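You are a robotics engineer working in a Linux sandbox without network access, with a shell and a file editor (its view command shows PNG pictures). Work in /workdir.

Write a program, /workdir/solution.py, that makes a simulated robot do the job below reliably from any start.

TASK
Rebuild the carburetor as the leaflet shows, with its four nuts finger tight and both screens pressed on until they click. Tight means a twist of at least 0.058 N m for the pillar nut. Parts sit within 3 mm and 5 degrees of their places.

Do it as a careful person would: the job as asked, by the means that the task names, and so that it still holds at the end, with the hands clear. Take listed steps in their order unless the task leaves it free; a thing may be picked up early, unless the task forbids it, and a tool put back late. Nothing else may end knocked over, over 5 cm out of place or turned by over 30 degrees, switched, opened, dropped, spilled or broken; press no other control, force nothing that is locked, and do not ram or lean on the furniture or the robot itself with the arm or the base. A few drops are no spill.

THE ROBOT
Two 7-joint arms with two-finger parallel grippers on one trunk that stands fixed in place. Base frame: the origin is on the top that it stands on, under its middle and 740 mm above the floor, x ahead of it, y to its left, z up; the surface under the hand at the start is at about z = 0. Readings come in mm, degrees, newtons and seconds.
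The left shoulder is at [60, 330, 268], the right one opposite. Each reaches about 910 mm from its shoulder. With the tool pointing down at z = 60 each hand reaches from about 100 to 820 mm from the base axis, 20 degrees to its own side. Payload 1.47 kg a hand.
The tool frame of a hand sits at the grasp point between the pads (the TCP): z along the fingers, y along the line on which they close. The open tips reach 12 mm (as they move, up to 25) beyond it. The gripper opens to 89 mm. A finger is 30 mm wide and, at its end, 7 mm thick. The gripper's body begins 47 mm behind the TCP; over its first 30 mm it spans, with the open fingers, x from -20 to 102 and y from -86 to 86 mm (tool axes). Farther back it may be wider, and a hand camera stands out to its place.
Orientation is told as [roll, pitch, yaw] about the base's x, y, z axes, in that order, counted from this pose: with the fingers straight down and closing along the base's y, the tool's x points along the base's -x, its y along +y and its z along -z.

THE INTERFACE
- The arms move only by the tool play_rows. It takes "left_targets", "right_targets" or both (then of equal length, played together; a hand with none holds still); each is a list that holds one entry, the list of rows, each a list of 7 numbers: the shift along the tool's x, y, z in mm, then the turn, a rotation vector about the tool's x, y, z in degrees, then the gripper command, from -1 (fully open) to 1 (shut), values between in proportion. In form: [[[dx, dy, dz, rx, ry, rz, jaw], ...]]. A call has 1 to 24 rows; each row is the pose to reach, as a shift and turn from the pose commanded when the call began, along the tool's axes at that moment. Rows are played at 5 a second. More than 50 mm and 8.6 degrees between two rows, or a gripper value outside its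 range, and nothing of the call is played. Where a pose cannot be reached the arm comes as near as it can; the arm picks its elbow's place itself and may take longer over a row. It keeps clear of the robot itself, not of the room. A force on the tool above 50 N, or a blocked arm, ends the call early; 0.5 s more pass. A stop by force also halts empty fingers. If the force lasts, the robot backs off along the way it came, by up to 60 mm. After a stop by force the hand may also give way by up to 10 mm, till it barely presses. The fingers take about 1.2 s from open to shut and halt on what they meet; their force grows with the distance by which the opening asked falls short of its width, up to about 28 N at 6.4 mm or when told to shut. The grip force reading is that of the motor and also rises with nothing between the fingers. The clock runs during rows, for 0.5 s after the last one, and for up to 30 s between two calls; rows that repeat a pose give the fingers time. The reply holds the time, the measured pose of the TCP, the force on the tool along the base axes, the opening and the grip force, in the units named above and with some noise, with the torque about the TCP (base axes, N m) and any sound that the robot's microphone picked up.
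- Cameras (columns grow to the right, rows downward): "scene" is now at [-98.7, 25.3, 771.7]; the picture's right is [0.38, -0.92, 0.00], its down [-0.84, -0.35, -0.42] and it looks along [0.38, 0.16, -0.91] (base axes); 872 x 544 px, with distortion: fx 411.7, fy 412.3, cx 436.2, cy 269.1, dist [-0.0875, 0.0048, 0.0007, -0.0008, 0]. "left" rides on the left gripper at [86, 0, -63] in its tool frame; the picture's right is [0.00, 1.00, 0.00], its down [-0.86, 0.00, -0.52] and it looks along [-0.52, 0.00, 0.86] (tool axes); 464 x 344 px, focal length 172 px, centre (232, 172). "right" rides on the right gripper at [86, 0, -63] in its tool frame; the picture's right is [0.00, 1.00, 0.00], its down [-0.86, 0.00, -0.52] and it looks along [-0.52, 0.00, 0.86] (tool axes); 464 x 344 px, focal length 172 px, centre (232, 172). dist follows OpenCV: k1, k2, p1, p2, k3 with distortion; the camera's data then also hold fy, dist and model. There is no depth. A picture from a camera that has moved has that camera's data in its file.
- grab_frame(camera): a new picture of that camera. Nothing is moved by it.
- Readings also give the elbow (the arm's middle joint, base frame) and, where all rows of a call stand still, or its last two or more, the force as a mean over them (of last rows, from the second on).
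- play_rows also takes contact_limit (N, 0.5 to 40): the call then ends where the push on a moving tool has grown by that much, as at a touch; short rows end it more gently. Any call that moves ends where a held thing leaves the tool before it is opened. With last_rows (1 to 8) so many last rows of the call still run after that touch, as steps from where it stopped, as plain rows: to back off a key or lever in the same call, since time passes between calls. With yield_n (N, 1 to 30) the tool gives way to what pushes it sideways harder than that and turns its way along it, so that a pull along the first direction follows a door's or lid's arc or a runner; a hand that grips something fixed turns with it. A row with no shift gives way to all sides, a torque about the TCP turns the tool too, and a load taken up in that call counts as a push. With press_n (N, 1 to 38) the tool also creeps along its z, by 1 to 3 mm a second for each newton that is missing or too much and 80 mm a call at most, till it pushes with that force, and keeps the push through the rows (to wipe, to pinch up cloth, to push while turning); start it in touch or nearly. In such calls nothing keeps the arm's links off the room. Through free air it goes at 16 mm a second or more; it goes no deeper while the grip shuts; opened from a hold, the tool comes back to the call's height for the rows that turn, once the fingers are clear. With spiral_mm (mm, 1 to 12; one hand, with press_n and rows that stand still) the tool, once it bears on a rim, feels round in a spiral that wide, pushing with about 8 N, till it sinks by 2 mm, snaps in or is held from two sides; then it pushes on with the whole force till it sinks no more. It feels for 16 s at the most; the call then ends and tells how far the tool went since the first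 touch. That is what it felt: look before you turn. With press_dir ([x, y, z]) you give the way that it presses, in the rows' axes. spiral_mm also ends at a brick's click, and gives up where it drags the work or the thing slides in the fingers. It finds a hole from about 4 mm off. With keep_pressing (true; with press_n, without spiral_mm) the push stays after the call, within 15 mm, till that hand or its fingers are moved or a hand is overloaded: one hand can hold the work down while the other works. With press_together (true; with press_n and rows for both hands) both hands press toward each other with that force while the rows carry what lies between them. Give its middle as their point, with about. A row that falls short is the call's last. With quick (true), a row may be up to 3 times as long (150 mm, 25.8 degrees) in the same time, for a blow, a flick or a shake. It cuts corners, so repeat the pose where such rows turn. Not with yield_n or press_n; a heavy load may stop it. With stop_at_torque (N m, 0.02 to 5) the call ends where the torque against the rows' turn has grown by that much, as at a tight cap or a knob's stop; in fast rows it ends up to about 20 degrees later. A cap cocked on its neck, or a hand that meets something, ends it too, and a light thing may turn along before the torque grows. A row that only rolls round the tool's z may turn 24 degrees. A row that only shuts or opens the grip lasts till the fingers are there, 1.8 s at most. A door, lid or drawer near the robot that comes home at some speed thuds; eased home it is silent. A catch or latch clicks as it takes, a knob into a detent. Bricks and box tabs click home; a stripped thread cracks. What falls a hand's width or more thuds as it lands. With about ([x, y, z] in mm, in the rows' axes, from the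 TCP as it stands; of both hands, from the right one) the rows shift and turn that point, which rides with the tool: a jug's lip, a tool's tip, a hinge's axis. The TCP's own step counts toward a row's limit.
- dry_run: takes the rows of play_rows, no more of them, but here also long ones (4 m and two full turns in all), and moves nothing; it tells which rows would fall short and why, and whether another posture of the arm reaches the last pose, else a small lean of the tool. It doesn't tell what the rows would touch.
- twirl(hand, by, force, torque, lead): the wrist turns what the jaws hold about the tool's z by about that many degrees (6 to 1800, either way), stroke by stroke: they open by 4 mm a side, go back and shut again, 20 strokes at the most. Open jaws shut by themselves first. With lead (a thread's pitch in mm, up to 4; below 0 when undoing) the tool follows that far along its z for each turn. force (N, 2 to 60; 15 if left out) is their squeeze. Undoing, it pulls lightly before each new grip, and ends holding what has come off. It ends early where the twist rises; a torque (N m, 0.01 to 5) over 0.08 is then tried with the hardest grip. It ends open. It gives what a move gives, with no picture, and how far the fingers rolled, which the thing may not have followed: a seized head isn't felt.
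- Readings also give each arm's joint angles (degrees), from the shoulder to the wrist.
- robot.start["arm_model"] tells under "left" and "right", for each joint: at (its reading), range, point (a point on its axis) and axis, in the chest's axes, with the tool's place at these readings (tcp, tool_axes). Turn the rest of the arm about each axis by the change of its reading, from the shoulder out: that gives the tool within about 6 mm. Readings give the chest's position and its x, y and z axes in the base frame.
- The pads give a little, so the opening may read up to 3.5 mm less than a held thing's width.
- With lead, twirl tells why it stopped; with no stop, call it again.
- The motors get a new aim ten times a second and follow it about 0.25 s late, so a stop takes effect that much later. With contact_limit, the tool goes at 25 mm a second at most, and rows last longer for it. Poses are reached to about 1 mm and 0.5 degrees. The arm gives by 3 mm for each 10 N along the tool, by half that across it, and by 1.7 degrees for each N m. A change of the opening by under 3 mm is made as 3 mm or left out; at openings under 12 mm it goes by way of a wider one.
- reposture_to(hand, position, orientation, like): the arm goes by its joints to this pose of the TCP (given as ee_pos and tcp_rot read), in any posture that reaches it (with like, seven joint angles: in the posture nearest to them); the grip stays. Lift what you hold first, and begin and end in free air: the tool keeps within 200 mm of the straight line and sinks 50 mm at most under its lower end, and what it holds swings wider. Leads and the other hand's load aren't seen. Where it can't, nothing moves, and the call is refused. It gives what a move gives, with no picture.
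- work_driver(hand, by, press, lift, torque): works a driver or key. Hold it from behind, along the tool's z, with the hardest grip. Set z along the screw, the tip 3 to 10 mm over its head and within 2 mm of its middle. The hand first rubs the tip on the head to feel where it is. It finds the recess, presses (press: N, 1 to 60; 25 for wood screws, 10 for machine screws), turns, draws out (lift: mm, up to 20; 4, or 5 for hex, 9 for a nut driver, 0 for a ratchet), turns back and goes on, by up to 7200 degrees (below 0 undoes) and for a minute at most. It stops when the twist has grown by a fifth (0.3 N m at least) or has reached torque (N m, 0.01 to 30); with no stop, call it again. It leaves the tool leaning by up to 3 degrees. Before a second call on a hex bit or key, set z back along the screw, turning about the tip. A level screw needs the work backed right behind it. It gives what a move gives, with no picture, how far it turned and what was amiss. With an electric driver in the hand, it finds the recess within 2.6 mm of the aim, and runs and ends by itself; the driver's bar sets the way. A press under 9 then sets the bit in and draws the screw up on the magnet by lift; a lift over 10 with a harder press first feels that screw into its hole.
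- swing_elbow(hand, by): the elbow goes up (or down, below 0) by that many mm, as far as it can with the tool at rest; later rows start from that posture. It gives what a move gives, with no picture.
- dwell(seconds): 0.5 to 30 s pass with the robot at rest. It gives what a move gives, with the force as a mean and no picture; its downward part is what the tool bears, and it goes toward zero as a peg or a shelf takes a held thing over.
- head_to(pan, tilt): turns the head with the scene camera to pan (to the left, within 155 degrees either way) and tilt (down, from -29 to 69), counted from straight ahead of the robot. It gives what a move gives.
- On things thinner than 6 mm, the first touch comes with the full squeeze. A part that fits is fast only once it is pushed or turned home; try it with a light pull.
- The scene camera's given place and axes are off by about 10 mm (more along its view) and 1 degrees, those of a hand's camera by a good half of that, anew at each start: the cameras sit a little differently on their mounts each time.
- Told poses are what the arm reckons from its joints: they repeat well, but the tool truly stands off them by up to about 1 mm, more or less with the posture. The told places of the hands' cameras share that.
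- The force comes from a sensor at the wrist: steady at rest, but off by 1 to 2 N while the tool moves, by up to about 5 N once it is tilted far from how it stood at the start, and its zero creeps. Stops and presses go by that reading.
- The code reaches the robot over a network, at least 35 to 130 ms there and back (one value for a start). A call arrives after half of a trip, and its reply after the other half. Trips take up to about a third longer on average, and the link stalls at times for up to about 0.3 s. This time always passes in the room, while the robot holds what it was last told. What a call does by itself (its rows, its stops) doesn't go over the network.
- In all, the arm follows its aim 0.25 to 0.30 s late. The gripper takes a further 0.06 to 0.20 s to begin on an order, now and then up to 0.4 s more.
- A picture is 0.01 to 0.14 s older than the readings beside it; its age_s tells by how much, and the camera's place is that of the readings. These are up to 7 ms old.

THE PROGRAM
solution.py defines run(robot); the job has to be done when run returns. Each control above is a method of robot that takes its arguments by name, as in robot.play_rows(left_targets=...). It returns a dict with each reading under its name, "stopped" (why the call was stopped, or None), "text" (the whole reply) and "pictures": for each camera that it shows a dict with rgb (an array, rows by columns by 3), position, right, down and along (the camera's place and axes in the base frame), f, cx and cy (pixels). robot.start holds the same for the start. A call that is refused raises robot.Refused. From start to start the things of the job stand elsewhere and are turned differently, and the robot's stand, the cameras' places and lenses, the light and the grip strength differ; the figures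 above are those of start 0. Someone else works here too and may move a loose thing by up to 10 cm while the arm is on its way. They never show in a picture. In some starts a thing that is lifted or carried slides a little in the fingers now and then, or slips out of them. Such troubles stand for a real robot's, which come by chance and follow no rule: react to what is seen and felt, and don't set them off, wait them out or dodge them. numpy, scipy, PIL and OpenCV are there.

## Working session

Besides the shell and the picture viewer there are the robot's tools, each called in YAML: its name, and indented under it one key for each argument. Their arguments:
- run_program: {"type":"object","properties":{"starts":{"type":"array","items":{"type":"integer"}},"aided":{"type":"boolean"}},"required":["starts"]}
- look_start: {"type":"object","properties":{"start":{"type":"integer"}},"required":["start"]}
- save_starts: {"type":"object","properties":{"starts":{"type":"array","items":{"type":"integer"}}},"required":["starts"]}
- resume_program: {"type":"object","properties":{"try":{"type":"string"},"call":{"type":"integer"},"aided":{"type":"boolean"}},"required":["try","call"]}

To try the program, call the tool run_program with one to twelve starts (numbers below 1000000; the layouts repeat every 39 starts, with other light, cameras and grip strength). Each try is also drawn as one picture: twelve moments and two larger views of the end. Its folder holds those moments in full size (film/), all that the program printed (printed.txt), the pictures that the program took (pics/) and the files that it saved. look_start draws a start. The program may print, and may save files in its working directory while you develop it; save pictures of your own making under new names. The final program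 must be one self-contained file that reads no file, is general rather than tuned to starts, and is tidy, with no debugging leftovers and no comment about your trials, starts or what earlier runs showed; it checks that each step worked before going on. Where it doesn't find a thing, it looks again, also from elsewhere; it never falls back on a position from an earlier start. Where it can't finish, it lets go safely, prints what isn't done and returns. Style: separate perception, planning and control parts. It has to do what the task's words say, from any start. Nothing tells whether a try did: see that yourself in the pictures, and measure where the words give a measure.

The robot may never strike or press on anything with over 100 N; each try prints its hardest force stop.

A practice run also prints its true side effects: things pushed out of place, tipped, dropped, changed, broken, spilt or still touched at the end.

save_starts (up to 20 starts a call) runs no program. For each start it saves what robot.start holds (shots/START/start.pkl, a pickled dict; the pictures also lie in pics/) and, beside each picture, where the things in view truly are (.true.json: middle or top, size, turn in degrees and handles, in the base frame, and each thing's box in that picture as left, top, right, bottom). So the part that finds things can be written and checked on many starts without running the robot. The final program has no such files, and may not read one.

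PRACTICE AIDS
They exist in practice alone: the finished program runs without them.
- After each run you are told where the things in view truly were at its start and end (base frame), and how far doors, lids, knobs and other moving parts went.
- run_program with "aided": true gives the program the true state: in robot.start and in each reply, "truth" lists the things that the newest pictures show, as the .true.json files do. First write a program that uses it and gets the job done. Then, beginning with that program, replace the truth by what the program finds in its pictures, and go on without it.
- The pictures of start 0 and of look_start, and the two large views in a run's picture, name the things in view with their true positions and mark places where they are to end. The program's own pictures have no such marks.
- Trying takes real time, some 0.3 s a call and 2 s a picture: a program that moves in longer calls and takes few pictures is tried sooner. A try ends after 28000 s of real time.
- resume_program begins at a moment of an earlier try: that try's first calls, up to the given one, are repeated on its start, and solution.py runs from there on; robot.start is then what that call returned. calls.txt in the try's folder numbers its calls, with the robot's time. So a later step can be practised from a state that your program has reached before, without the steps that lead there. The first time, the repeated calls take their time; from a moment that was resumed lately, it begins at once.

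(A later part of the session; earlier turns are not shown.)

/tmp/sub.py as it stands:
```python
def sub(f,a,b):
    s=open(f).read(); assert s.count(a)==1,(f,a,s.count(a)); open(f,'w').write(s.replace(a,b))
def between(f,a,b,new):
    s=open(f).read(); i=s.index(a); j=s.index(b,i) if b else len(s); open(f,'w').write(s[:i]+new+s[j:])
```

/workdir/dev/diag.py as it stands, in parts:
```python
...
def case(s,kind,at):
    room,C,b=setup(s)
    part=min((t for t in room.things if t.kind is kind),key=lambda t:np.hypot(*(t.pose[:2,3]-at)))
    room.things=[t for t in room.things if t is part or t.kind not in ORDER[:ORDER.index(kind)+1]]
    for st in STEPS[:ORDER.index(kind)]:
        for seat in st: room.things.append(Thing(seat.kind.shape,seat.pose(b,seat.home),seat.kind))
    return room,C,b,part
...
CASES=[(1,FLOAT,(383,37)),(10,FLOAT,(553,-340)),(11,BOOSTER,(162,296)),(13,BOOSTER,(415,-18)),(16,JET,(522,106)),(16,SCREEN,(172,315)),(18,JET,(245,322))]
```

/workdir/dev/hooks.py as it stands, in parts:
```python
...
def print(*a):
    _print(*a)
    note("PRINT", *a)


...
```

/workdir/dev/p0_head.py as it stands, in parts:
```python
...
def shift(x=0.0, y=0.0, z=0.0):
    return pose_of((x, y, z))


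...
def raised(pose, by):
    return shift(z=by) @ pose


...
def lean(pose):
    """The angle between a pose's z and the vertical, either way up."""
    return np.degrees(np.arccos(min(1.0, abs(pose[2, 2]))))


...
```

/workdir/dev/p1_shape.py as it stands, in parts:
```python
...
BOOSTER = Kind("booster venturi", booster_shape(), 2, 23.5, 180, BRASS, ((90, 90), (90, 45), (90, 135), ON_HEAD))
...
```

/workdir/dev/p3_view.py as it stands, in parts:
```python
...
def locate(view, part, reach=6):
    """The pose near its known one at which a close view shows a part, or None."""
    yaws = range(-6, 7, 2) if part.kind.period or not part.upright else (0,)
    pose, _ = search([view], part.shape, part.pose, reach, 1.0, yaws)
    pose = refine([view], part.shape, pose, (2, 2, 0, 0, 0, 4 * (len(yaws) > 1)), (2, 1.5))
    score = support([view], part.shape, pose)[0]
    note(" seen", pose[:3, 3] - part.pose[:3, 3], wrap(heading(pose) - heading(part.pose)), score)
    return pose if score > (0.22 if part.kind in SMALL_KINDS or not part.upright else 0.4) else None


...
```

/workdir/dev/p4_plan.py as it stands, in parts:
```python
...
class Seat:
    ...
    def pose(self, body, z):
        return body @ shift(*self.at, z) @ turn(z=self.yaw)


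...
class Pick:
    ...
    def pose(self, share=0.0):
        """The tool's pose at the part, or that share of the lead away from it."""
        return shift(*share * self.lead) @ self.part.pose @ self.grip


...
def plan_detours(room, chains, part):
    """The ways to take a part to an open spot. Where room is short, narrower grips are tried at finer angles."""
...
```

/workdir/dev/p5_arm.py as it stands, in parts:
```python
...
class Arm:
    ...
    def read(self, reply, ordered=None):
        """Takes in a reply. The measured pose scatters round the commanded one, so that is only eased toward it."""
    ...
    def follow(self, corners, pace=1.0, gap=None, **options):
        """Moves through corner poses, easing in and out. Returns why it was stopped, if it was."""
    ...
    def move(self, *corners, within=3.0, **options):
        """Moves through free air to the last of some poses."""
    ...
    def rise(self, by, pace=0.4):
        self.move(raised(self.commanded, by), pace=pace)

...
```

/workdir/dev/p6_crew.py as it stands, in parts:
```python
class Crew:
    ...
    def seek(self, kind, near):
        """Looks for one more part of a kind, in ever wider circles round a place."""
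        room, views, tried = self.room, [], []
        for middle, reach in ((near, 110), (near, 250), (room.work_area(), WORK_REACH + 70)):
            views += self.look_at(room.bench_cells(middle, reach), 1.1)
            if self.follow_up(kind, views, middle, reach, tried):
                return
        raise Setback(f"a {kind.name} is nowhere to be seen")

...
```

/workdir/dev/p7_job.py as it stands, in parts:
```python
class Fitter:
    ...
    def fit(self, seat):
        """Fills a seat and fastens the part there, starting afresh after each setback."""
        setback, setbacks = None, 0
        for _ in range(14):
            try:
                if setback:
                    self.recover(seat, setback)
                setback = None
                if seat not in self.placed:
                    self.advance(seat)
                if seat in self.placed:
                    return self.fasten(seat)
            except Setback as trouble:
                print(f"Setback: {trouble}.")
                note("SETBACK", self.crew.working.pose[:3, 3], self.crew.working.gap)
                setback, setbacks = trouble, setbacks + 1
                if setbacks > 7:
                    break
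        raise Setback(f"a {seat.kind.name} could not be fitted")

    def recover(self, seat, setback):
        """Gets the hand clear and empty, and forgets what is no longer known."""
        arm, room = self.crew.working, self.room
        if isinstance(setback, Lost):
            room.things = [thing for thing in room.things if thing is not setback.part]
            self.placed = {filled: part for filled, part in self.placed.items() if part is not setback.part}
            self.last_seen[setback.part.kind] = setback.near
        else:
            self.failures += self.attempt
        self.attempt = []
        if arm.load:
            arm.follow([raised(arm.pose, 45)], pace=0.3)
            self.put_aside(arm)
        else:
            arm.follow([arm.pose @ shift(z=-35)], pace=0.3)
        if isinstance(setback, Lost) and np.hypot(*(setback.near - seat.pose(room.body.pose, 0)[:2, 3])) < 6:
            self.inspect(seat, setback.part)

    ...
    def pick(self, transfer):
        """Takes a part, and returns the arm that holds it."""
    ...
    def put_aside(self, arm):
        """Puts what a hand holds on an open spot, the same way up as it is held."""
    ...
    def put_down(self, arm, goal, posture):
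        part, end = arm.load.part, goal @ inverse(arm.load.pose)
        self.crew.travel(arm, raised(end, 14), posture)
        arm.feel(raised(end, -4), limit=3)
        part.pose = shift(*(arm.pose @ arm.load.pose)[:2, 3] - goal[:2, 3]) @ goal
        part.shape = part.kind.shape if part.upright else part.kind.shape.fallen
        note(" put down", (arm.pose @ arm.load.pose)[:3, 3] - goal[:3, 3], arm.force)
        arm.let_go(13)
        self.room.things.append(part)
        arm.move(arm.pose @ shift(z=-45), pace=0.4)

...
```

```bash
cd /workdir/dev; cat > /tmp/a.py <<'EOF'
exec(open('sub.py').read())
f='p7_job.py'
sub(f,'''        if arm.load:
            arm.follow([raised(arm.pose, 45)], pace=0.3)
            self.put_aside(arm)
        else:
            arm.follow([arm.pose @ shift(z=-35)], pace=0.3)
        if isinstance''','''        arm.follow([raised(arm.pose, 45)], pace=0.3)
        if arm.load:
            self.put_aside(arm)
        if isinstance''')
sub(f,'arm.move(arm.pose @ shift(z=-45), pace=0.4)','arm.rise(45)')
sub(f,'f"a {seat.kind.name} could not be fitted"','f"the {seat.kind.name} could not be fitted"')
sub('p6_crew.py','f"a {kind.name} is nowhere to be seen"','f"one {kind.name} is nowhere to be seen"')
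sub('p3_view.py','''    yaws = range(-6, 7, 2) if part.kind.period or not part.upright else (0,)
''','''    leeway = 28 if part.kind is BOOSTER else 6 * bool(part.kind.period or not part.upright)
    yaws = range(-leeway, leeway + 1, 2)
''')
EOF
python3 - < /tmp/a.py; cat > /tmp/b.py <<'EOF'
exec(open('diag.py').read())
for s,kind,at in CASES[-2:]:
    room,C,b,part=case(s,kind,at); chains={c:0.0 for c in C.values()}
    t=time.time(); T=sorted(plan_detours(room,chains,part),key=lambda t:t.cost)
    print(s,kind.name,len(T),f'{time.time()-t:.0f}s',*([f'cost {T[0].cost:.1f} pick {T[0].pick.cost:.1f} lean {lean(T[0].pick.pose()):.0f} w {T[0].pick.hold.open_gap} lead {T[0].pick.lead.round()} arm {T[0].pick.chain.shoulder[1]:.0f}'] if T else []),flush=True)
EOF
./build.sh dev; python3 - < /tmp/b.py; cat hooks.py; cat build.sh
```

```text
2265 ../solution.py
16 screen 54 15s cost 12.5 pick 10.1 lean 63 w 63 lead [  3. -37.  19.] arm 330
18 idle jet 81 28s cost 12.7 pick 9.4 lean 70 w 15 lead [-14. -17.   8.] arm 330


# ---- development hooks (not part of the final program) ----
import copyreg as _copyreg, pickle as _pickle, time as _time, traceback as _traceback
np.set_printoptions(precision=2, suppress=True, linewidth=170)
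LOG = {"views": [], "calls": 0, "t": 0.0}


_print = print


def print(*a):
    _print(*a)
    note("PRINT", *a)


def _save_state(keep):

    class P(_pickle.Pickler):
        def persistent_id(self, o):
            if isinstance(o, Kind): return ("kind", o.name)
            if isinstance(o, Seat): return ("seat", [s for st in STEPS for s in st].index(o))
            if isinstance(o, _Spy): return ("robot", 0)
            if isinstance(o, Shape):
                for k in LARGE_KINDS + SMALL_KINDS:
                    if o is k.shape: return ("shape", k.name)
            if isinstance(o, type) and o.__name__ in globals() and globals()[o.__name__] is o and o.__module__ == __name__: return ("class", o.__name__)
            return None

        def reducer_override(self, o):
            if type(o).__module__ == __name__ and not isinstance(o, type) and type(o).__name__ != "function":
                return _copyreg._reconstructor, (type(o), object, None), o.__dict__
            return NotImplemented
    with open(f"state_{LOG['calls']}.pkl", "wb") as out:
        P(out).dump(keep)


def resumed(robot, run, call):
    import glob
    kinds = {k.name: k for k in LARGE_KINDS + SMALL_KINDS}

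    class U(_pickle.Unpickler):
        def persistent_load(self, i):
            return {"kind": lambda n: kinds[n], "shape": lambda n: kinds[n].shape, "robot": lambda n: robot, "seat": lambda n: [s for st in STEPS for s in st][n], "class": lambda n: globals()[n]}[i[0]](i[1])
    f = U(open(f"/workdir/runs/{run}/state_{call}.pkl", "rb")).load()
    LOG["crew"], LOG["calls"] = f.crew, call
    for a in f.crew.arms:
        a.read(robot.start)
    return f


def note(*a):
    if a[0] == "checkpoint":
        return _save_state(a[1])
    with open("notes.txt", "a") as out:
        _print(f"[{LOG['calls']} {LOG['t']:.0f}s]", *[np.round(x, 2) if isinstance(x, (float, np.floating)) else x for x in a], file=out)


class _Spy:
    def __init__(self, robot):
        self._r, self.start, self.Refused = robot, robot.start, robot.Refused

    def __getattr__(self, name):
        def call(**k):
            LOG["calls"] += 1
            try:
                r = getattr(self._r, name)(**k)
            except self.Refused as e:
                LOG["calls"] -= 1
                note("REFUSED", name, str(e)[:200])
                raise
            LOG["t"] = r.get("t", LOG["t"])
            if name == "grab_frame":
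                LOG["picture"] = r["pictures"][k["camera"]]
            LOG["reply"] = r
            if "passed its limit" in (r.get("stopped") or ""):
                note("FORCE STOP", name, r["stopped"][:110])
            return r
        return call


_look = Arm.look


def _logged_look(self, screens=()):
    LOG["tag"] = __import__("sys")._getframe(2).f_code.co_name
    v = _look(self, screens)
    p = dict(LOG["picture"])
    p["rgb"] = cv2.imencode(".png", p["rgb"])[1]
    LOG["views"].append(dict(call=LOG["calls"], side=self.side, tool=v.tool, pose=self.pose, gap=self.gap, picture=p, posture=self.posture, mount=self.mount, tag=LOG.get("tag")))
    return v


Arm.look = _logged_look
_init = Crew.__init__


def _logged_init(self, robot):
    LOG["crew"] = self
    _init(self, robot)


Crew.__init__ = _logged_init
_run = run


def run(robot):
    t0 = _time.time()
    try:
        _run(_Spy(robot))
    except Exception:
        note('CRASH', _traceback.format_exc()[-1500:]); _print(_traceback.format_exc().strip().split("\n")[-1][-90:])
    finally:
        f = LOG.get("crew")
        out = dict(views=LOG["views"], start={k: v for k, v in robot.start.items() if k != "pictures"})
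        if f is not None and hasattr(f, "room"):
            out.update(body=f.room.body.pose, mounts={a.side: a.mount for a in f.arms}, whites={a.side: a.white for a in f.arms}, leaflet=f.room.leaflet.pose)
        _pickle.dump(out, open("log.pkl", "wb"))
        note("real", _time.time() - t0, "cpu", _time.process_time(), "wall", _time.strftime("%H:%M:%S"))
#!/bin/bash
# build.sh dev [extra.py] | final
cd /workdir/dev
if [ "$1" = final ]; then cat p[0-9]_*.py | python3 strip_notes.py > ../solution.py; else cat p[0-9]_*.py $2 hooks.py > ../solution.py; fi
python3 -m py_compile ../solution.py && wc -l ../solution.py; rm -rf ../__pycache__
```

run_program:
  starts: [1,11,13,16,18,10,0,5]

```text
start 1: the program ran to its end; ended at 1777 s after 637 calls; force stops 0; side effects: none; picture: runs/022_start1/film.png
truly, at the start (base frame, mm): choke tube middle [182.0, -74.0, 13.0], turned -156.0 degrees; choke tube middle [164.0, 59.0, 13.0], turned 164.0 degrees; booster venturi middle [288.0, -120.0, 12.0], turned 149.0 degrees; booster venturi middle [236.0, -207.0, 12.0], turned 32.0 degrees; emulsion tube middle [406.0, -92.0, 28.0], turned -71.0 degrees; emulsion tube middle [421.0, -136.0, 28.0], turned -62.0 degrees; idle jet middle [123.0, -218.0, 14.0], turned -77.0 degrees; idle jet middle [360.0, -127.0, 14.0], turned 169.0 degrees; fuel float middle [384.0, 38.0, 17.0], turned -90.0 degrees; pump spring middle [234.0, -147.0, 10.0], turned 78.0 degrees; pump plunger middle [231.0, -270.0, 18.0], turned -129.0 degrees; carburetor cover middle [276.0, 220.0, 17.0], turned -92.0 degrees; air trumpet middle [158.0, 160.0, 18.0], turned -176.0 degrees; air trumpet middle [301.0, 388.0, 18.0], turned 20.0 degrees; pillar nut middle [444.0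, 334.0, 25.0], turned -7.0 degrees; pillar nut middle [197.0, 421.0, 25.0], turned -137.0 degrees
truly, at the end (base frame, mm): carburetor cover middle [275.0, 25.0, 135.0], turned -90.0 degrees; air trumpet middle [255.0, -19.0, 142.0], turned -90.0 degrees; air trumpet middle [255.0, 69.0, 142.0], turned 90.0 degrees; pillar nut middle [297.0, -20.0, 153.0], turned -98.0 degrees; pillar nut middle [213.0, -20.0, 153.0], turned 83.0 degrees; pillar nut middle [297.0, 70.0, 153.0], turned -39.0 degrees; pillar nut middle [213.0, 70.0, 153.0], turned -100.0 degrees; gauze screen middle [255.0, 69.0, 165.0], turned -48.0 degrees; gauze screen middle [255.0, -19.0, 165.0], turned -57.0 degrees; cylinder head middle [270.0, -695.0, 59.0], turned -90.0 degrees; yellow tray middle [295.0, 643.0, 18.0], turned -90.0 degrees; camshaft rest middle [315.0, -917.0, 17.0], turned 0.0 degrees; intake bucket middle [260.0, -523.0, 11.0], turned 90.0 degrees; exhaust bucket middle [200.0, -523.0, 11.0], turned 90.0 degrees; exhaust bucket middle [320.0, -523.0, 11.0], turned 90.0 degrees; intake bucket middle [380.0, -523.0, 11.0], turned 90.0 degrees
Setback: the choke tube isn't where it was.
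Setback: the screen didn't come between the fingers.
The carburetor is rebuilt.

start 11: the program ran to its end; ended at 1622 s after 616 calls; force stops 0; side effects: none; picture: runs/022_start11/film.png
truly, at the start (base frame, mm): choke tube middle [178.0, 507.0, 13.0], turned 32.0 degrees; choke tube middle [558.0, 163.0, 13.0], turned 72.0 degrees; booster venturi middle [410.0, 64.0, 12.0], turned 121.0 degrees; booster venturi middle [163.0, 296.0, 12.0], turned -43.0 degrees; emulsion tube middle [473.0, 255.0, 28.0], turned -89.0 degrees; emulsion tube middle [474.0, 209.0, 28.0], turned -80.0 degrees; idle jet middle [514.0, 352.0, 14.0], turned -156.0 degrees; idle jet middle [448.0, 355.0, 14.0], turned -23.0 degrees; fuel float middle [115.0, 189.0, 17.0], turned -44.0 degrees; pump spring middle [307.0, 184.0, 10.0], turned -155.0 degrees; pump plunger middle [391.0, 275.0, 18.0], turned -156.0 degrees; carburetor cover middle [179.0, 648.0, 17.0], turned -81.0 degrees; air trumpet middle [335.0, 701.0, 18.0], turned -116.0 degrees; air trumpet middle [468.0, 774.0, 18.0], turned 38.0 degrees; pillar nut middle [579.0, 714.0, 25.0], turned 85.0 degrees; pillar nut middle [363.0, 616.0, 25.0], turned -164.0 degrees
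truly, at the end (base frame, mm): pump plunger middle [377.0, 380.0, 112.0], turned -125.0 degrees; carburetor cover middle [324.0, 425.0, 135.0], turned -90.0 degrees; air trumpet middle [306.0, 470.0, 142.0], turned -89.0 degrees; air trumpet middle [305.0, 381.0, 142.0], turned 89.0 degrees; pillar nut middle [347.0, 380.0, 153.0], turned 22.0 degrees; pillar nut middle [347.0, 470.0, 153.0], turned 139.0 degrees; pillar nut middle [263.0, 380.0, 153.0], turned 21.0 degrees; pillar nut middle [263.0, 470.0, 153.0], turned -37.0 degrees; gauze screen middle [305.0, 381.0, 165.0], turned -46.0 degrees; gauze screen middle [306.0, 470.0, 165.0], turned 123.0 degrees; bearing bridge middle [330.0, -675.0, 10.0], turned -92.0 degrees; bearing bridge middle [330.0, -620.0, 10.0], turned -88.0 degrees; nut block middle [465.0, 660.0, 8.0], turned -90.0 degrees; camshaft rest middle [365.0, -517.0, 17.0], turned 0.0 degrees
Setback: the trumpet isn't where it was.
Setback: the trumpet doesn't go in.
The carburetor is rebuilt.

start 13: the program ran to its end; ended at 1922 s after 621 calls; force stops 0; side effects: none; picture: runs/022_start13/film.png
truly, at the start (base frame, mm): choke tube middle [457.0, 66.0, 13.0], turned -81.0 degrees; choke tube middle [130.0, 69.0, 13.0], turned 77.0 degrees; booster venturi middle [414.0, -19.0, 12.0], turned 1.0 degrees; booster venturi middle [385.0, -261.0, 12.0], turned -151.0 degrees; emulsion tube middle [470.0, -109.0, 28.0], turned -96.0 degrees; emulsion tube middle [465.0, -155.0, 28.0], turned -87.0 degrees; idle jet middle [240.0, -52.0, 14.0], turned -20.0 degrees; idle jet middle [454.0, -56.0, 14.0], turned -32.0 degrees; fuel float middle [469.0, -326.0, 17.0], turned 1.0 degrees; pump spring middle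 [346.0, -115.0, 10.0], turned 125.0 degrees; pump plunger middle [321.0, -273.0, 18.0], turned -64.0 degrees; carburetor cover middle [325.0, 226.0, 17.0], turned 81.0 degrees; air trumpet middle [270.0, 380.0, 18.0], turned 130.0 degrees; air trumpet middle [382.0, 379.0, 18.0], turned 175.0 degrees; pillar nut middle [474.0, 114.0, 25.0], turned -157.0 degrees; pillar nut middle [175.0, 237.0, 25.0], turned -155.0 degrees
truly, at the end (base frame, mm): pump plunger middle [377.0, -20.0, 112.0], turned -33.0 degrees; carburetor cover middle [325.0, 26.0, 135.0], turned -90.0 degrees; air trumpet middle [305.0, -19.0, 142.0], turned 90.0 degrees; air trumpet middle [305.0, 71.0, 142.0], turned 91.0 degrees; pillar nut middle [347.0, 70.0, 153.0], turned 16.0 degrees; pillar nut middle [263.0, 70.0, 153.0], turned 141.0 degrees; pillar nut middle [347.0, -20.0, 153.0], turned -99.0 degrees; pillar nut middle [263.0, -20.0, 153.0], turned 80.0 degrees; gauze screen middle [305.0, 71.0, 165.0], turned -128.0 degrees; gauze screen middle [305.0, -19.0, 165.0], turned 167.0 degrees; cylinder head middle [320.0, -695.0, 59.0], turned -90.0 degrees; blue towel middle [103.0, 741.0, 20.0], its own corners [[115.0, 854.0, 1.0], [106.0, 740.0, 1.0], [66.0, 638.0, 1.0], [213.0, 770.0, 1.0]], 31% lying open; yellow tray middle [345.0, 643.0, 18.0], turned -90.0 degrees; exhaust bucket middle [250.0, -523.0, 11.0], turned 90.0 degrees; intake bucket middle [310.0, -523.0, 11.0], turned 90.0 degrees; camshaft rest middle [365.0, -917.0, 17.0], turned 0.0 degrees
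Setback: the pillar nut can't be reached.
Setback: the pillar nut can't be reached.
Setback: the pillar nut can't be reached.
Setback: the pillar nut can't be reached.
Setback: the screen didn't come between the fingers.
The carburetor is rebuilt.

start 16: the program ran to its end; ended at 2314 s after 693 calls; force stops 0; side effects: none; picture: runs/022_start16/film.png
truly, at the start (base frame, mm): choke tube middle [278.0, 194.0, 13.0], turned -68.0 degrees; choke tube middle [53.0, 94.0, 13.0], turned 164.0 degrees; booster venturi middle [301.0, 72.0, 12.0], turned 105.0 degrees; booster venturi middle [373.0, 450.0, 12.0], turned -128.0 degrees; emulsion tube middle [480.0, 221.0, 28.0], turned -83.0 degrees; emulsion tube middle [486.0, 175.0, 28.0], turned -74.0 degrees; idle jet middle [398.0, 127.0, 14.0], turned -1.0 degrees; fuel float middle [380.0, -24.0, 17.0], turned 6.0 degrees; pump spring middle [221.0, 23.0, 10.0], turned 22.0 degrees; pump plunger middle [103.0, 85.0, 18.0], turned -27.0 degrees; carburetor cover middle [210.0, 520.0, 17.0], turned 132.0 degrees; air trumpet middle [269.0, 718.0, 18.0], turned 36.0 degrees; air trumpet middle [452.0, 658.0, 18.0], turned -88.0 degrees; pillar nut middle [351.0, 643.0, 25.0], turned -128.0 degrees; pillar nut middle [418.0, 248.0, 25.0], turned 118.0 degrees; pillar nut middle [375.0, 551.0, 25.0], turned 153.0 degrees
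truly, at the end (base frame, mm): booster venturi middle [305.0, 280.0, 105.0], turned -90.0 degrees; pump plunger middle [377.0, 281.0, 112.0], turned 49.0 degrees; carburetor cover middle [325.0, 325.0, 135.0], turned -90.0 degrees; air trumpet middle [305.0, 280.0, 142.0], turned -90.0 degrees; air trumpet middle [305.0, 370.0, 142.0], turned -89.0 degrees; pillar nut middle [347.0, 370.0, 153.0], turned -159.0 degrees; pillar nut middle [263.0, 280.0, 153.0], turned 80.0 degrees; pillar nut middle [263.0, 370.0, 153.0], turned 142.0 degrees; pillar nut middle [347.0, 280.0, 153.0], turned -159.0 degrees; gauze screen middle [172.0, 315.0, 12.0], turned 5.0 degrees; gauze screen middle [305.0, 370.0, 165.0], turned -94.0 degrees; bearing bridge middle [330.0, -720.0, 10.0], turned -88.0 degrees; bearing bridge middle [330.0, -775.0, 10.0], turned -92.0 degrees; camshaft rest middle [365.0, -617.0, 17.0], turned 0.0 degrees; yellow tray middle [345.0, 943.0, 18.0], turned -90.0 degrees; nut block middle [465.0, 560.0, 8.0], turned -90.0 degrees
Setback: a pillar nut isn't screwed home.
Setback: the screen can't be reached.
Setback: the screen can't be reached.
Setback: the screen can't be reached.
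Setback: the screen can't be reached.
Setback: the screen can't be reached.
Setback: the screen can't be reached.
Setback: the screen can't be reached.
Stopped: the screen could not be fitted. Not done: screen.

start 18: the program ran to its end; ended at 1975 s after 540 calls; force stops 0; side effects: none; picture: runs/022_start18/film.png
truly, at the start (base frame, mm): choke tube middle [162.0, 248.0, 13.0], turned -45.0 degrees; choke tube middle [197.0, 105.0, 13.0], turned 92.0 degrees; booster venturi middle [439.0, 323.0, 12.0], turned 42.0 degrees; booster venturi middle [286.0, 172.0, 12.0], turned 15.0 degrees; emulsion tube middle [374.0, 112.0, 28.0], turned -87.0 degrees; emulsion tube middle [377.0, 66.0, 28.0], turned -78.0 degrees; idle jet middle [245.0, 322.0, 14.0], turned 162.0 degrees; idle jet middle [482.0, 272.0, 14.0], turned -17.0 degrees; fuel float middle [551.0, 0.0, 17.0], turned -47.0 degrees; pump spring middle [445.0, 249.0, 10.0], turned 171.0 degrees; pump plunger middle [197.0, 34.0, 18.0], turned -10.0 degrees; carburetor cover middle [167.0, 514.0, 17.0], turned -50.0 degrees; air trumpet middle [241.0, 731.0, 18.0], turned -129.0 degrees; air trumpet middle [356.0, 657.0, 18.0], turned 17.0 degrees; pillar nut middle [507.0, 704.0, 25.0], turned 84.0 degrees; pillar nut middle [430.0, 485.0, 25.0], turned 55.0 degrees
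truly, at the end (base frame, mm): pump plunger middle [377.0, 280.0, 112.0], turned 51.0 degrees; carburetor cover middle [326.0, 325.0, 135.0], turned -90.0 degrees; air trumpet middle [305.0, 280.0, 142.0], turned 89.0 degrees; air trumpet middle [305.0, 370.0, 142.0], turned -89.0 degrees; pillar nut middle [263.0, 370.0, 153.0], turned 40.0 degrees; pillar nut middle [347.0, 370.0, 153.0], turned 20.0 degrees; pillar nut middle [263.0, 280.0, 153.0], turned -141.0 degrees; pillar nut middle [347.0, 280.0, 153.0], turned 139.0 degrees; gauze screen middle [305.0, 280.0, 165.0], turned 119.0 degrees; gauze screen middle [305.0, 370.0, 165.0], turned -142.0 degrees; bearing bridge middle [330.0, -720.0, 10.0], turned -88.0 degrees; bearing bridge middle [330.0, -775.0, 10.0], turned -92.0 degrees; camshaft rest middle [365.0, -617.0, 17.0], turned 0.0 degrees; yellow tray middle [345.0, 943.0, 18.0], turned -90.0 degrees; nut block middle [465.0, 560.0, 8.0], turned -90.0 degrees; cylinder head middle [320.0, -395.0, 59.0], turned -90.0 degrees
Setback: the float isn't where it was.
Setback: a pillar nut isn't screwed home.
The carburetor is rebuilt.

start 10: the program ran to its end; ended at 1547 s after 526 calls; force stops 0; side effects: none; picture: runs/022_start10/film.png
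truly, at the start (base frame, mm): choke tube middle [402.0, -152.0, 13.0], turned -169.0 degrees; choke tube middle [290.0, -254.0, 13.0], turned 90.0 degrees; booster venturi middle [216.0, -118.0, 12.0], turned -6.0 degrees; booster venturi middle [315.0, -176.0, 12.0], turned -134.0 degrees; emulsion tube middle [503.0, -77.0, 28.0], turned -89.0 degrees; emulsion tube middle [503.0, -123.0, 28.0], turned -80.0 degrees; idle jet middle [574.0, -240.0, 14.0], turned 157.0 degrees; idle jet middle [286.0, -66.0, 14.0], turned -134.0 degrees; fuel float middle [551.0, -339.0, 17.0], turned 15.0 degrees; pump spring middle [180.0, 106.0, 10.0], turned 81.0 degrees; pump plunger middle [204.0, -36.0, 18.0], turned -119.0 degrees; carburetor cover middle [317.0, 228.0, 17.0], turned -88.0 degrees; air trumpet middle [176.0, 395.0, 18.0], turned 162.0 degrees; air trumpet middle [507.0, 368.0, 18.0], turned -103.0 degrees; pillar nut middle [221.0, 111.0, 25.0], turned -157.0 degrees; pillar nut middle [449.0, 181.0, 25.0], turned -84.0 degrees
truly, at the end (base frame, mm): pump plunger middle [377.0, -20.0, 112.0], turned -119.0 degrees; carburetor cover middle [325.0, 26.0, 135.0], turned -90.0 degrees; air trumpet middle [305.0, -20.0, 142.0], turned 89.0 degrees; air trumpet middle [305.0, 70.0, 142.0], turned -89.0 degrees; pillar nut middle [263.0, 70.0, 153.0], turned -158.0 degrees; pillar nut middle [347.0, 70.0, 153.0], turned -100.0 degrees; pillar nut middle [347.0, -20.0, 153.0], turned -41.0 degrees; pillar nut middle [263.0, -20.0, 153.0], turned -38.0 degrees; gauze screen middle [305.0, -20.0, 165.0], turned -62.0 degrees; gauze screen middle [305.0, 70.0, 165.0], turned 145.0 degrees; cylinder head middle [320.0, -695.0, 59.0], turned -90.0 degrees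; blue towel middle [103.0, 741.0, 20.0], its own corners [[115.0, 854.0, 1.0], [106.0, 740.0, 1.0], [66.0, 638.0, 1.0], [213.0, 770.0, 1.0]], 31% lying open; yellow tray middle [345.0, 643.0, 18.0], turned -90.0 degrees; exhaust bucket middle [250.0, -523.0, 11.0], turned 90.0 degrees; intake bucket middle [310.0, -523.0, 11.0], turned 90.0 degrees; camshaft rest middle [365.0, -917.0, 17.0], turned 0.0 degrees
Setback: the pillar nut slipped out of the fingers.
The carburetor is rebuilt.

start 0: the program ran to its end; ended at 1733 s after 673 calls; force stops 0; side effects: none; picture: runs/022_start0/film.png
truly, at the start (base frame, mm): choke tube middle [87.0, 16.0, 13.0], turned 43.0 degrees; choke tube middle [426.0, 14.0, 13.0], turned 94.0 degrees; booster venturi middle [97.0, -218.0, 12.0], turned -141.0 degrees; booster venturi middle [138.0, 116.0, 12.0], turned -144.0 degrees; emulsion tube middle [391.0, -120.0, 28.0], turned -79.0 degrees; emulsion tube middle [400.0, -165.0, 28.0], turned -70.0 degrees; idle jet middle [348.0, -47.0, 14.0], turned 28.0 degrees; idle jet middle [283.0, -221.0, 14.0], turned -119.0 degrees; fuel float middle [168.0, -233.0, 17.0], turned 99.0 degrees; pump spring middle [127.0, -155.0, 10.0], turned -80.0 degrees; pump plunger middle [132.0, -102.0, 18.0], turned 76.0 degrees; carburetor cover middle [267.0, 281.0, 17.0], turned 10.0 degrees; air trumpet middle [240.0, 405.0, 18.0], turned -90.0 degrees; air trumpet middle [434.0, 477.0, 18.0], turned -162.0 degrees; pillar nut middle [173.0, 478.0, 25.0], turned -115.0 degrees; pillar nut middle [391.0, 195.0, 25.0], turned -154.0 degrees
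truly, at the end (base frame, mm): pump plunger middle [327.0, 30.0, 112.0], turned 62.0 degrees; carburetor cover middle [274.0, 75.0, 135.0], turned -90.0 degrees; air trumpet middle [255.0, 30.0, 142.0], turned -91.0 degrees; air trumpet middle [255.0, 120.0, 142.0], turned 91.0 degrees; pillar nut middle [213.0, 30.0, 153.0], turned 139.0 degrees; pillar nut middle [297.0, 30.0, 153.0], turned -162.0 degrees; pillar nut middle [297.0, 120.0, 153.0], turned 19.0 degrees; pillar nut middle [213.0, 120.0, 153.0], turned -39.0 degrees; gauze screen middle [255.0, 30.0, 165.0], turned 152.0 degrees; gauze screen middle [255.0, 120.0, 165.0], turned -154.0 degrees; cylinder head middle [270.0, -645.0, 59.0], turned -90.0 degrees; yellow tray middle [295.0, 693.0, 18.0], turned -90.0 degrees; camshaft rest middle [315.0, -867.0, 17.0], turned 0.0 degrees; blue towel middle [53.0, 791.0, 20.0], its own corners [[66.0, 904.0, 1.0], [56.0, 790.0, 1.0], [16.0, 688.0, 1.0], [164.0, 819.0, 1.0]], 31% lying open; bearing bridge middle [280.0, -970.0, 10.0], turned -88.0 degrees; leaflet middle [586.0, -675.0, 133.0], turned -90.0 degrees
Setback: the choke tube doesn't go in.
The carburetor is rebuilt.

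start 5: the program ran to its end; ended at 1709 s after 611 calls; force stops 0; side effects: none; picture: runs/022_start5/film.png
truly, at the start (base frame, mm): choke tube middle [201.0, -101.0, 13.0], turned 15.0 degrees; choke tube middle [150.0, -215.0, 13.0], turned 116.0 degrees; booster venturi middle [317.0, -297.0, 12.0], turned 131.0 degrees; booster venturi middle [479.0, 94.0, 12.0], turned 150.0 degrees; emulsion tube middle [452.0, -118.0, 28.0], turned -118.0 degrees; emulsion tube middle [430.0, -158.0, 28.0], turned -109.0 degrees; idle jet middle [262.0, -69.0, 14.0], turned -106.0 degrees; idle jet middle [195.0, -267.0, 14.0], turned 173.0 degrees; fuel float middle [555.0, -207.0, 17.0], turned 107.0 degrees; pump spring middle [169.0, 104.0, 10.0], turned -53.0 degrees; pump plunger middle [208.0, 24.0, 18.0], turned 18.0 degrees; carburetor cover middle [288.0, 257.0, 17.0], turned -88.0 degrees; air trumpet middle [342.0, 415.0, 18.0], turned -113.0 degrees; air trumpet middle [545.0, 417.0, 18.0], turned -84.0 degrees; pillar nut middle [171.0, 360.0, 7.0], turned -80.0 degrees; pillar nut middle [192.0, 431.0, 25.0], turned 38.0 degrees
truly, at the end (base frame, mm): pump plunger middle [377.0, 30.0, 112.0], turned 17.0 degrees; carburetor cover middle [325.0, 76.0, 135.0], turned -90.0 degrees; air trumpet middle [305.0, 30.0, 142.0], turned -91.0 degrees; air trumpet middle [305.0, 120.0, 142.0], turned -90.0 degrees; pillar nut middle [263.0, 30.0, 153.0], turned 83.0 degrees; pillar nut middle [263.0, 120.0, 153.0], turned -38.0 degrees; pillar nut middle [347.0, 30.0, 153.0], turned 79.0 degrees; pillar nut middle [347.0, 120.0, 153.0], turned 22.0 degrees; gauze screen middle [305.0, 30.0, 165.0], turned 1.0 degrees; gauze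 screen middle [305.0, 120.0, 165.0], turned -102.0 degrees; cylinder head middle [320.0, -645.0, 59.0], turned -90.0 degrees; yellow tray middle [345.0, 693.0, 18.0], turned -90.0 degrees; blue towel middle [103.0, 791.0, 20.0], its own corners [[116.0, 904.0, 1.0], [106.0, 790.0, 1.0], [66.0, 688.0, 1.0], [214.0, 819.0, 1.0]], 31% lying open; camshaft rest middle [365.0, -867.0, 17.0], turned 0.0 degrees; exhaust bucket middle [250.0, -473.0, 11.0], turned 90.0 degrees; bearing bridge middle [330.0, -970.0, 10.0], turned -88.0 degrees
Setback: the booster venturi slipped out of the fingers.
Setback: the cover slipped out of the fingers.
Setback: the pillar nut slipped out of the fingers.
Setback: the pillar nut can't be reached.
The carburetor is rebuilt.
```

```bash
cd /workdir/runs; ls 022_start1 | grep -v state_
for s in 1 11 13; do echo "== $s"; grep -B7 -A6 "SETBACK" 022_start$s/notes.txt | cut -c1-230 | head -75; done
```

```text
calls.txt
film
film.png
log.pkl
notes.txt
pics
printed.txt
solution.py
== 1
[87 179s]  lowered True [1.2 0. ] [ 1.01 -0.04 -1.46] [-0.5 -0.3  0.7]
[88 181s]  lowered True [1.2 0. ] [ 0.74 -0.24 -1.76] [-0.8  0.1  0.2]
[90 185s]  lowered False [-1.2  0. ] [ -0.53  -0.39 -11.56] [-0.3 -0.4 -0.1]
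[92 188s]  sunk? 5.2
[95 190s] PLAN choke tube [183. -74.] right 4.66 1.67 lean 14 14 lead [ 0.  0. 30.] gap 50.5 to [ 320. -210.    0.]
[98 205s]  seen [-5.37 -6.15  0.  ] 0.0 0.11
[98 205s] PRINT Setback: the choke tube isn't where it was.
[98 205s] SETBACK [174.2 -74.2  66.9] 50.8
[108 229s]   suspects choke tube [(np.float64(0.88), array([153.,  -5.]))]
[117 249s]   recognise choke tube [152.88  -5.17] 3 [(np.float64(0.75), 0), (np.float64(0.47), 90), (np.float64(0.45), 90)]
[117 249s] FOUND choke tube [151.85  -5.6   12.53] 0 0.75
[118 249s] PLAN choke tube [152.  -6.] right 5.69 2.18 lean 14 14 lead [-5. -5. 30.] gap 50.5 to [ 320. -210.    0.]
[122 274s]  seen [1.37 1.53 0.  ] 0.0 0.76
[125 279s]  gripped 37.5 27.8 [-0.7  0.1  0.4] [-0.14  0.16  0.27]
--
[589 1696s]   dry run: right hand would fall short: row 10, 11, 12, 13, 14, 15, 16, 17, 18, 19, 20, 21, 22, 23, 24 (row 10: joint 7 at its end (1 is at the shoulder); short by 0.0 mm and 9.0 degrees; another posture of the arm rea
[590 1696s]   dry run: right hand would fall short: row 10, 11 (row 10: joint 7 at its end (1 is at the shoulder); short by 0.0 mm and 9.0 degrees; another posture of the arm reaches the last pose)
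[591 1696s]   dry run: right hand would fall short: row 18, 19, 20, 21, 22, 23, 24 (row 18: the arm would meet the robot's body; short by 5.0 mm and 40.0 degrees; another posture of the arm reaches the last pose)
[593 1696s] PLAN screen [ 320. -184.] right 0.26 0.0 lean 0 0 lead [ 0.  0. 33.] gap 69.0 to [255. -20. 153.]
[595 1701s]  seen [ 0.15 -0.67  0.  ] 0.0 0.73
[598 1707s]  gripped 58.8 0.7 [-0.6  0.3 -0.2] [0.11 0.34 0.5 ]
[600 1710s] PRINT Setback: the screen didn't come between the fingers.
[600 1710s] SETBACK [ 320.1 -184.5   58.3] 69.5
[608 1724s]   suspects screen [(np.float64(0.81), array([ 321., -185.])), (np.float64(0.2), array([ 307., -188.]))]
[612 1730s]   recognise screen [ 320.65 -184.73] 2 [(np.float64(0.73), 0)]
[612 1730s] FOUND screen [ 320.07 -184.5    10.08] 0 0.7
[613 1730s]   dry run: right hand would fall short: row 22, 23, 24 (row 22: the arm would meet the robot's body; short by 1.0 mm and 14.0 degrees; another posture of the arm reaches the last pose)
[615 1730s] PLAN screen [ 320. -184.] right 0.26 0.0 lean 0 0 lead [ 0.  0. 33.] gap 69.0 to [255. -20. 153.]
[618 1739s]  seen [ 0.33 -0.15  0.  ] 0.0 0.69
== 11
[288 478s]  site [-0.05  0.06 -0.05] 0.87
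[291 486s]  lowered True [0. 0.] [-0.43  0.01  0.01] [-0.2  0.  -2.5]
[294 488s]   seated [-0.3  -0.1   0.27] -0.18 0.84
[294 488s]  cover offset [-0.34 -0.1   0.15] -0.16
[295 488s] PLAN trumpet [335. 701.] left 0.2 0.0 lean 0 0 lead [ 0.  0. 28.] gap 61.5 to [304. 470. 124.]
[298 495s]  seen [-6.38  5.23  0.  ] 4.48 0.06
[298 495s] PRINT Setback: the trumpet isn't where it was.
[298 495s] SETBACK [334.5 700.9  72.7] 61.5
[306 513s]   suspects trumpet [(np.float64(0.84), array([271., 737.])), (np.float64(0.46), array([451., 600.])), (np.float64(0.24), array([281., 726.])), (np.float64(0.24), array([435., 840.]))]
[310 523s]   recognise trumpet [270.8  736.98] 2 [(np.float64(0.86), 0), (np.float64(0.23), 90), (np.float64(0.1), 90), (np.float64(0.19), 0), (np.float64(0.19), 0)]
[310 523s] FOUND trumpet [271.01 736.54  18.14] 0 0.86
[311 523s] PLAN trumpet [271. 737.] left 0.24 0.0 lean 0 0 lead [ 0.  0. 28.] gap 61.5 to [304. 470. 124.]
[314 530s]  seen [0.07 1.   0.  ] -0.03 0.87
[317 535s]  gripped 48.1 26.4 [ 0.2 -0.2  0.1] [ 0.03 -0.14  0.45]
--
[386 655s]  lowered True [ 1.25 -1.93] [-0.16 -1.88 17.23] [-3.1  2.2  1.4]
[388 657s]  lowered True [ 2.15 -0.82] [ 0.16 -1.26 16.22] [-3.8  0.8  0.2]
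[389 659s]  lowered True [ 2.15 -0.82] [ 0.31 -1.42 13.43] [-3.3  1.6  0.4]
[390 660s]  lowered True [ 2.15 -0.82] [ 0.23 -1.14 11.83] [-3.9  1.   0.2]
[391 661s]  lowered True [ 2.15 -0.82] [ 0.4  -1.05 10.63] [-3.6  2.5  1.2]
[392 662s]  lowered True [ 2.15 -0.82] [ 0.67 -0.89 10.33] [-3.7  3.1  1. ]
[392 662s] PRINT Setback: the trumpet doesn't go in.
[392 662s] SETBACK [305.2 378.6 173.5] 48.1
[395 670s]  put down [ 2.54 -0.18  4.64] [-0.6  0.   0.2]
[398 673s] PLAN trumpet [322. 165.] left 0.0 0.0 lean 0 0 lead [ 0.  0. 28.] gap 61.5 to [305. 380. 124.]
[401 682s]  seen [-0.39 -0.51  0.  ] -0.18 0.87
[404 688s]  gripped 48.1 26.4 [-0.3  0.4  0.3] [ 0.43 -0.04 -0.16]
[408 694s]  held [-0.57 -0.03 -0.34] [ 0.   -0.04 -0.81] 0.79 48.1
[408 694s]  site [-0.33  0.13  0.01] 0.62
== 13
[428 1338s]   twirl fingers rolled: 540.0 | strokes: 7
[428 1338s]  after twirl [-0.29 -0.53 -3.17] 7.68 18.9 [ 170.3   44.3 -125.5  144.9   36.8   69.4 -152. ]
[430 1358s]   twirl fingers rolled: 11.0 | strokes: 2 | stopped: the twist at the wrist rose to the torque asked for
[430 1358s]  after twirl [-0.39 -0.33 -2.77] 111.18 18.9 [ 154.3   65.2 -118.5  142.6   52.5   85.4  -62.3]
[432 1360s]   seated [ 0.96 -0.58 -1.02] 0.0 0.58
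[434 1364s]  nut proud -0.9 [-0.8  0.1 -0.4]
[435 1365s] PRINT Setback: the pillar nut can't be reached.
[435 1365s] SETBACK [263.5  69.8 226.6] 0.0
[450 1389s]   suspects pillar nut [(np.float64(0.46), array([127., 347.])), (np.float64(0.44), array([127., 312.])), (np.float64(0.44), array([121., 298.])), (np.float64(0.34), array([206., 401.])), (np.float64(0.33), array([ 51.,
[450 1389s]   recognise pillar nut [126.56 312.06] 5 [(np.float64(-0.06), 0), (np.float64(0.43), 88), (np.float64(0.42), 88)]
[450 1389s] FOUND pillar nut [127.63 318.91   6.65] 88 0.43
[450 1389s] PRINT Setback: the pillar nut can't be reached.
[450 1389s] SETBACK [140.4 171.3 185. ] 29.9
[464 1419s]   suspects pillar nut [(np.float64(0.46), array([121., 297.])), (np.float64(0.46), array([127., 348.])), (np.float64(0.42), array([ 94., 271.])), (np.float64(0.41), array([128., 316.])), (np.float64(0.38), array([205.,
[464 1419s]   recognise pillar nut [121.04 296.64] 5 [(np.float64(0.02), 0), (np.float64(0.46), 88), (np.float64(0.44), 88)]
[464 1419s] FOUND pillar nut [121.14 296.79   6.91] 88 0.46
[464 1419s] PRINT Setback: the pillar nut can't be reached.
[464 1419s] SETBACK [200.8 448.6 185.1] 29.9
[473 1434s]   suspects pillar nut [(np.float64(0.49), array([121., 297.])), (np.float64(0.49), array([129., 342.])), (np.float64(0.47), array([128., 317.])), (np.float64(0.46), array([206., 387.])), (np.float64(0.45), array([ 90.,
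[480 1451s]   recognise pillar nut [205.5  386.95] 3 [(np.float64(0.13), 0), (np.float64(0.36), 88), (np.float64(0.33), 88)]
[483 1460s]   recognise pillar nut [ 90.14 268.32] 1 [(np.float64(-0.05), 0), (np.float64(0.46), 88), (np.float64(0.41), 88)]
[483 1460s] FOUND pillar nut [ 84.87 266.08   6.86] 88 0.46
[483 1460s] PRINT Setback: the pillar nut can't be reached.
[483 1460s] SETBACK [140.1 208.5 185.4] 29.9
[493 1479s]   suspects pillar nut [(np.float64(0.49), array([121., 298.])), (np.float64(0.46), array([230., 111.])), (np.float64(0.42), array([127., 340.])), (np.float64(0.41), array([ 83., 266.])), (np.float64(0.4), array([ 97., 
[499 1498s]   recognise pillar nut [229.9  111.28] 2 [(np.float64(0.68), 0), (np.float64(0.2), 88), (np.float64(0.19), 88)]
[499 1498s] FOUND pillar nut [229.03 109.7   23.84] 0 0.68
[500 1498s] PLAN pillar nut [229. 110.] right 3.51 0.61 lean 14 14 lead [ 0.  0. 31.] gap 26.8 to [320. 216.   0.]
[503 1515s]  seen [-0.24  0.73  0.  ] 2.82 0.69
[506 1520s]  gripped 14.0 28.3 [-0.7  1.3  0.3] [ 0.22 -0.28  0.43]
--
[566 1803s]   seated [0.97 0.42 3.53] 0.0 0.7
[568 1806s]  touched 61.25
[569 1809s]  pressed True 56.74 [-3.1  0.  15.4] snap
[573 1819s] PLAN screen [ 251. -225.] left 2.37 0.61 lean 0 0 lead [ 0.  0. 33.] gap 69.0 to [305. -19. 153.]
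[577 1829s]  seen [ 0.49 -0.55  0.  ] 0.0 0.69
[580 1835s]  gripped 61.6 0.4 [-0.4  0.3 -0.6] [-0.25  0.12  0.73]
[582 1838s] PRINT Setback: the screen didn't come between the fingers.
[582 1838s] SETBACK [ 251.8 -225.6   57.6] 69.7
[592 1863s]   suspects screen [(np.float64(0.8), array([ 251., -226.]))]
[598 1878s]   recognise screen [ 251.11 -225.51] 2 [(np.float64(0.8), 0)]
[598 1878s] FOUND screen [ 251.35 -225.77   10.48] 0 0.77
[599 1878s] PLAN screen [ 251. -226.] left 0.87 0.61 lean 0 0 lead [ 0.  0. 33.] gap 69.0 to [305. -19. 153.]
[602 1885s]  seen [ 1.05 -0.27  0.  ] 0.0 0.65
[605 1891s]  gripped 52.4 2.7 [-1.   0.5  0.6] [-0.2  -0.16  0.52]
```

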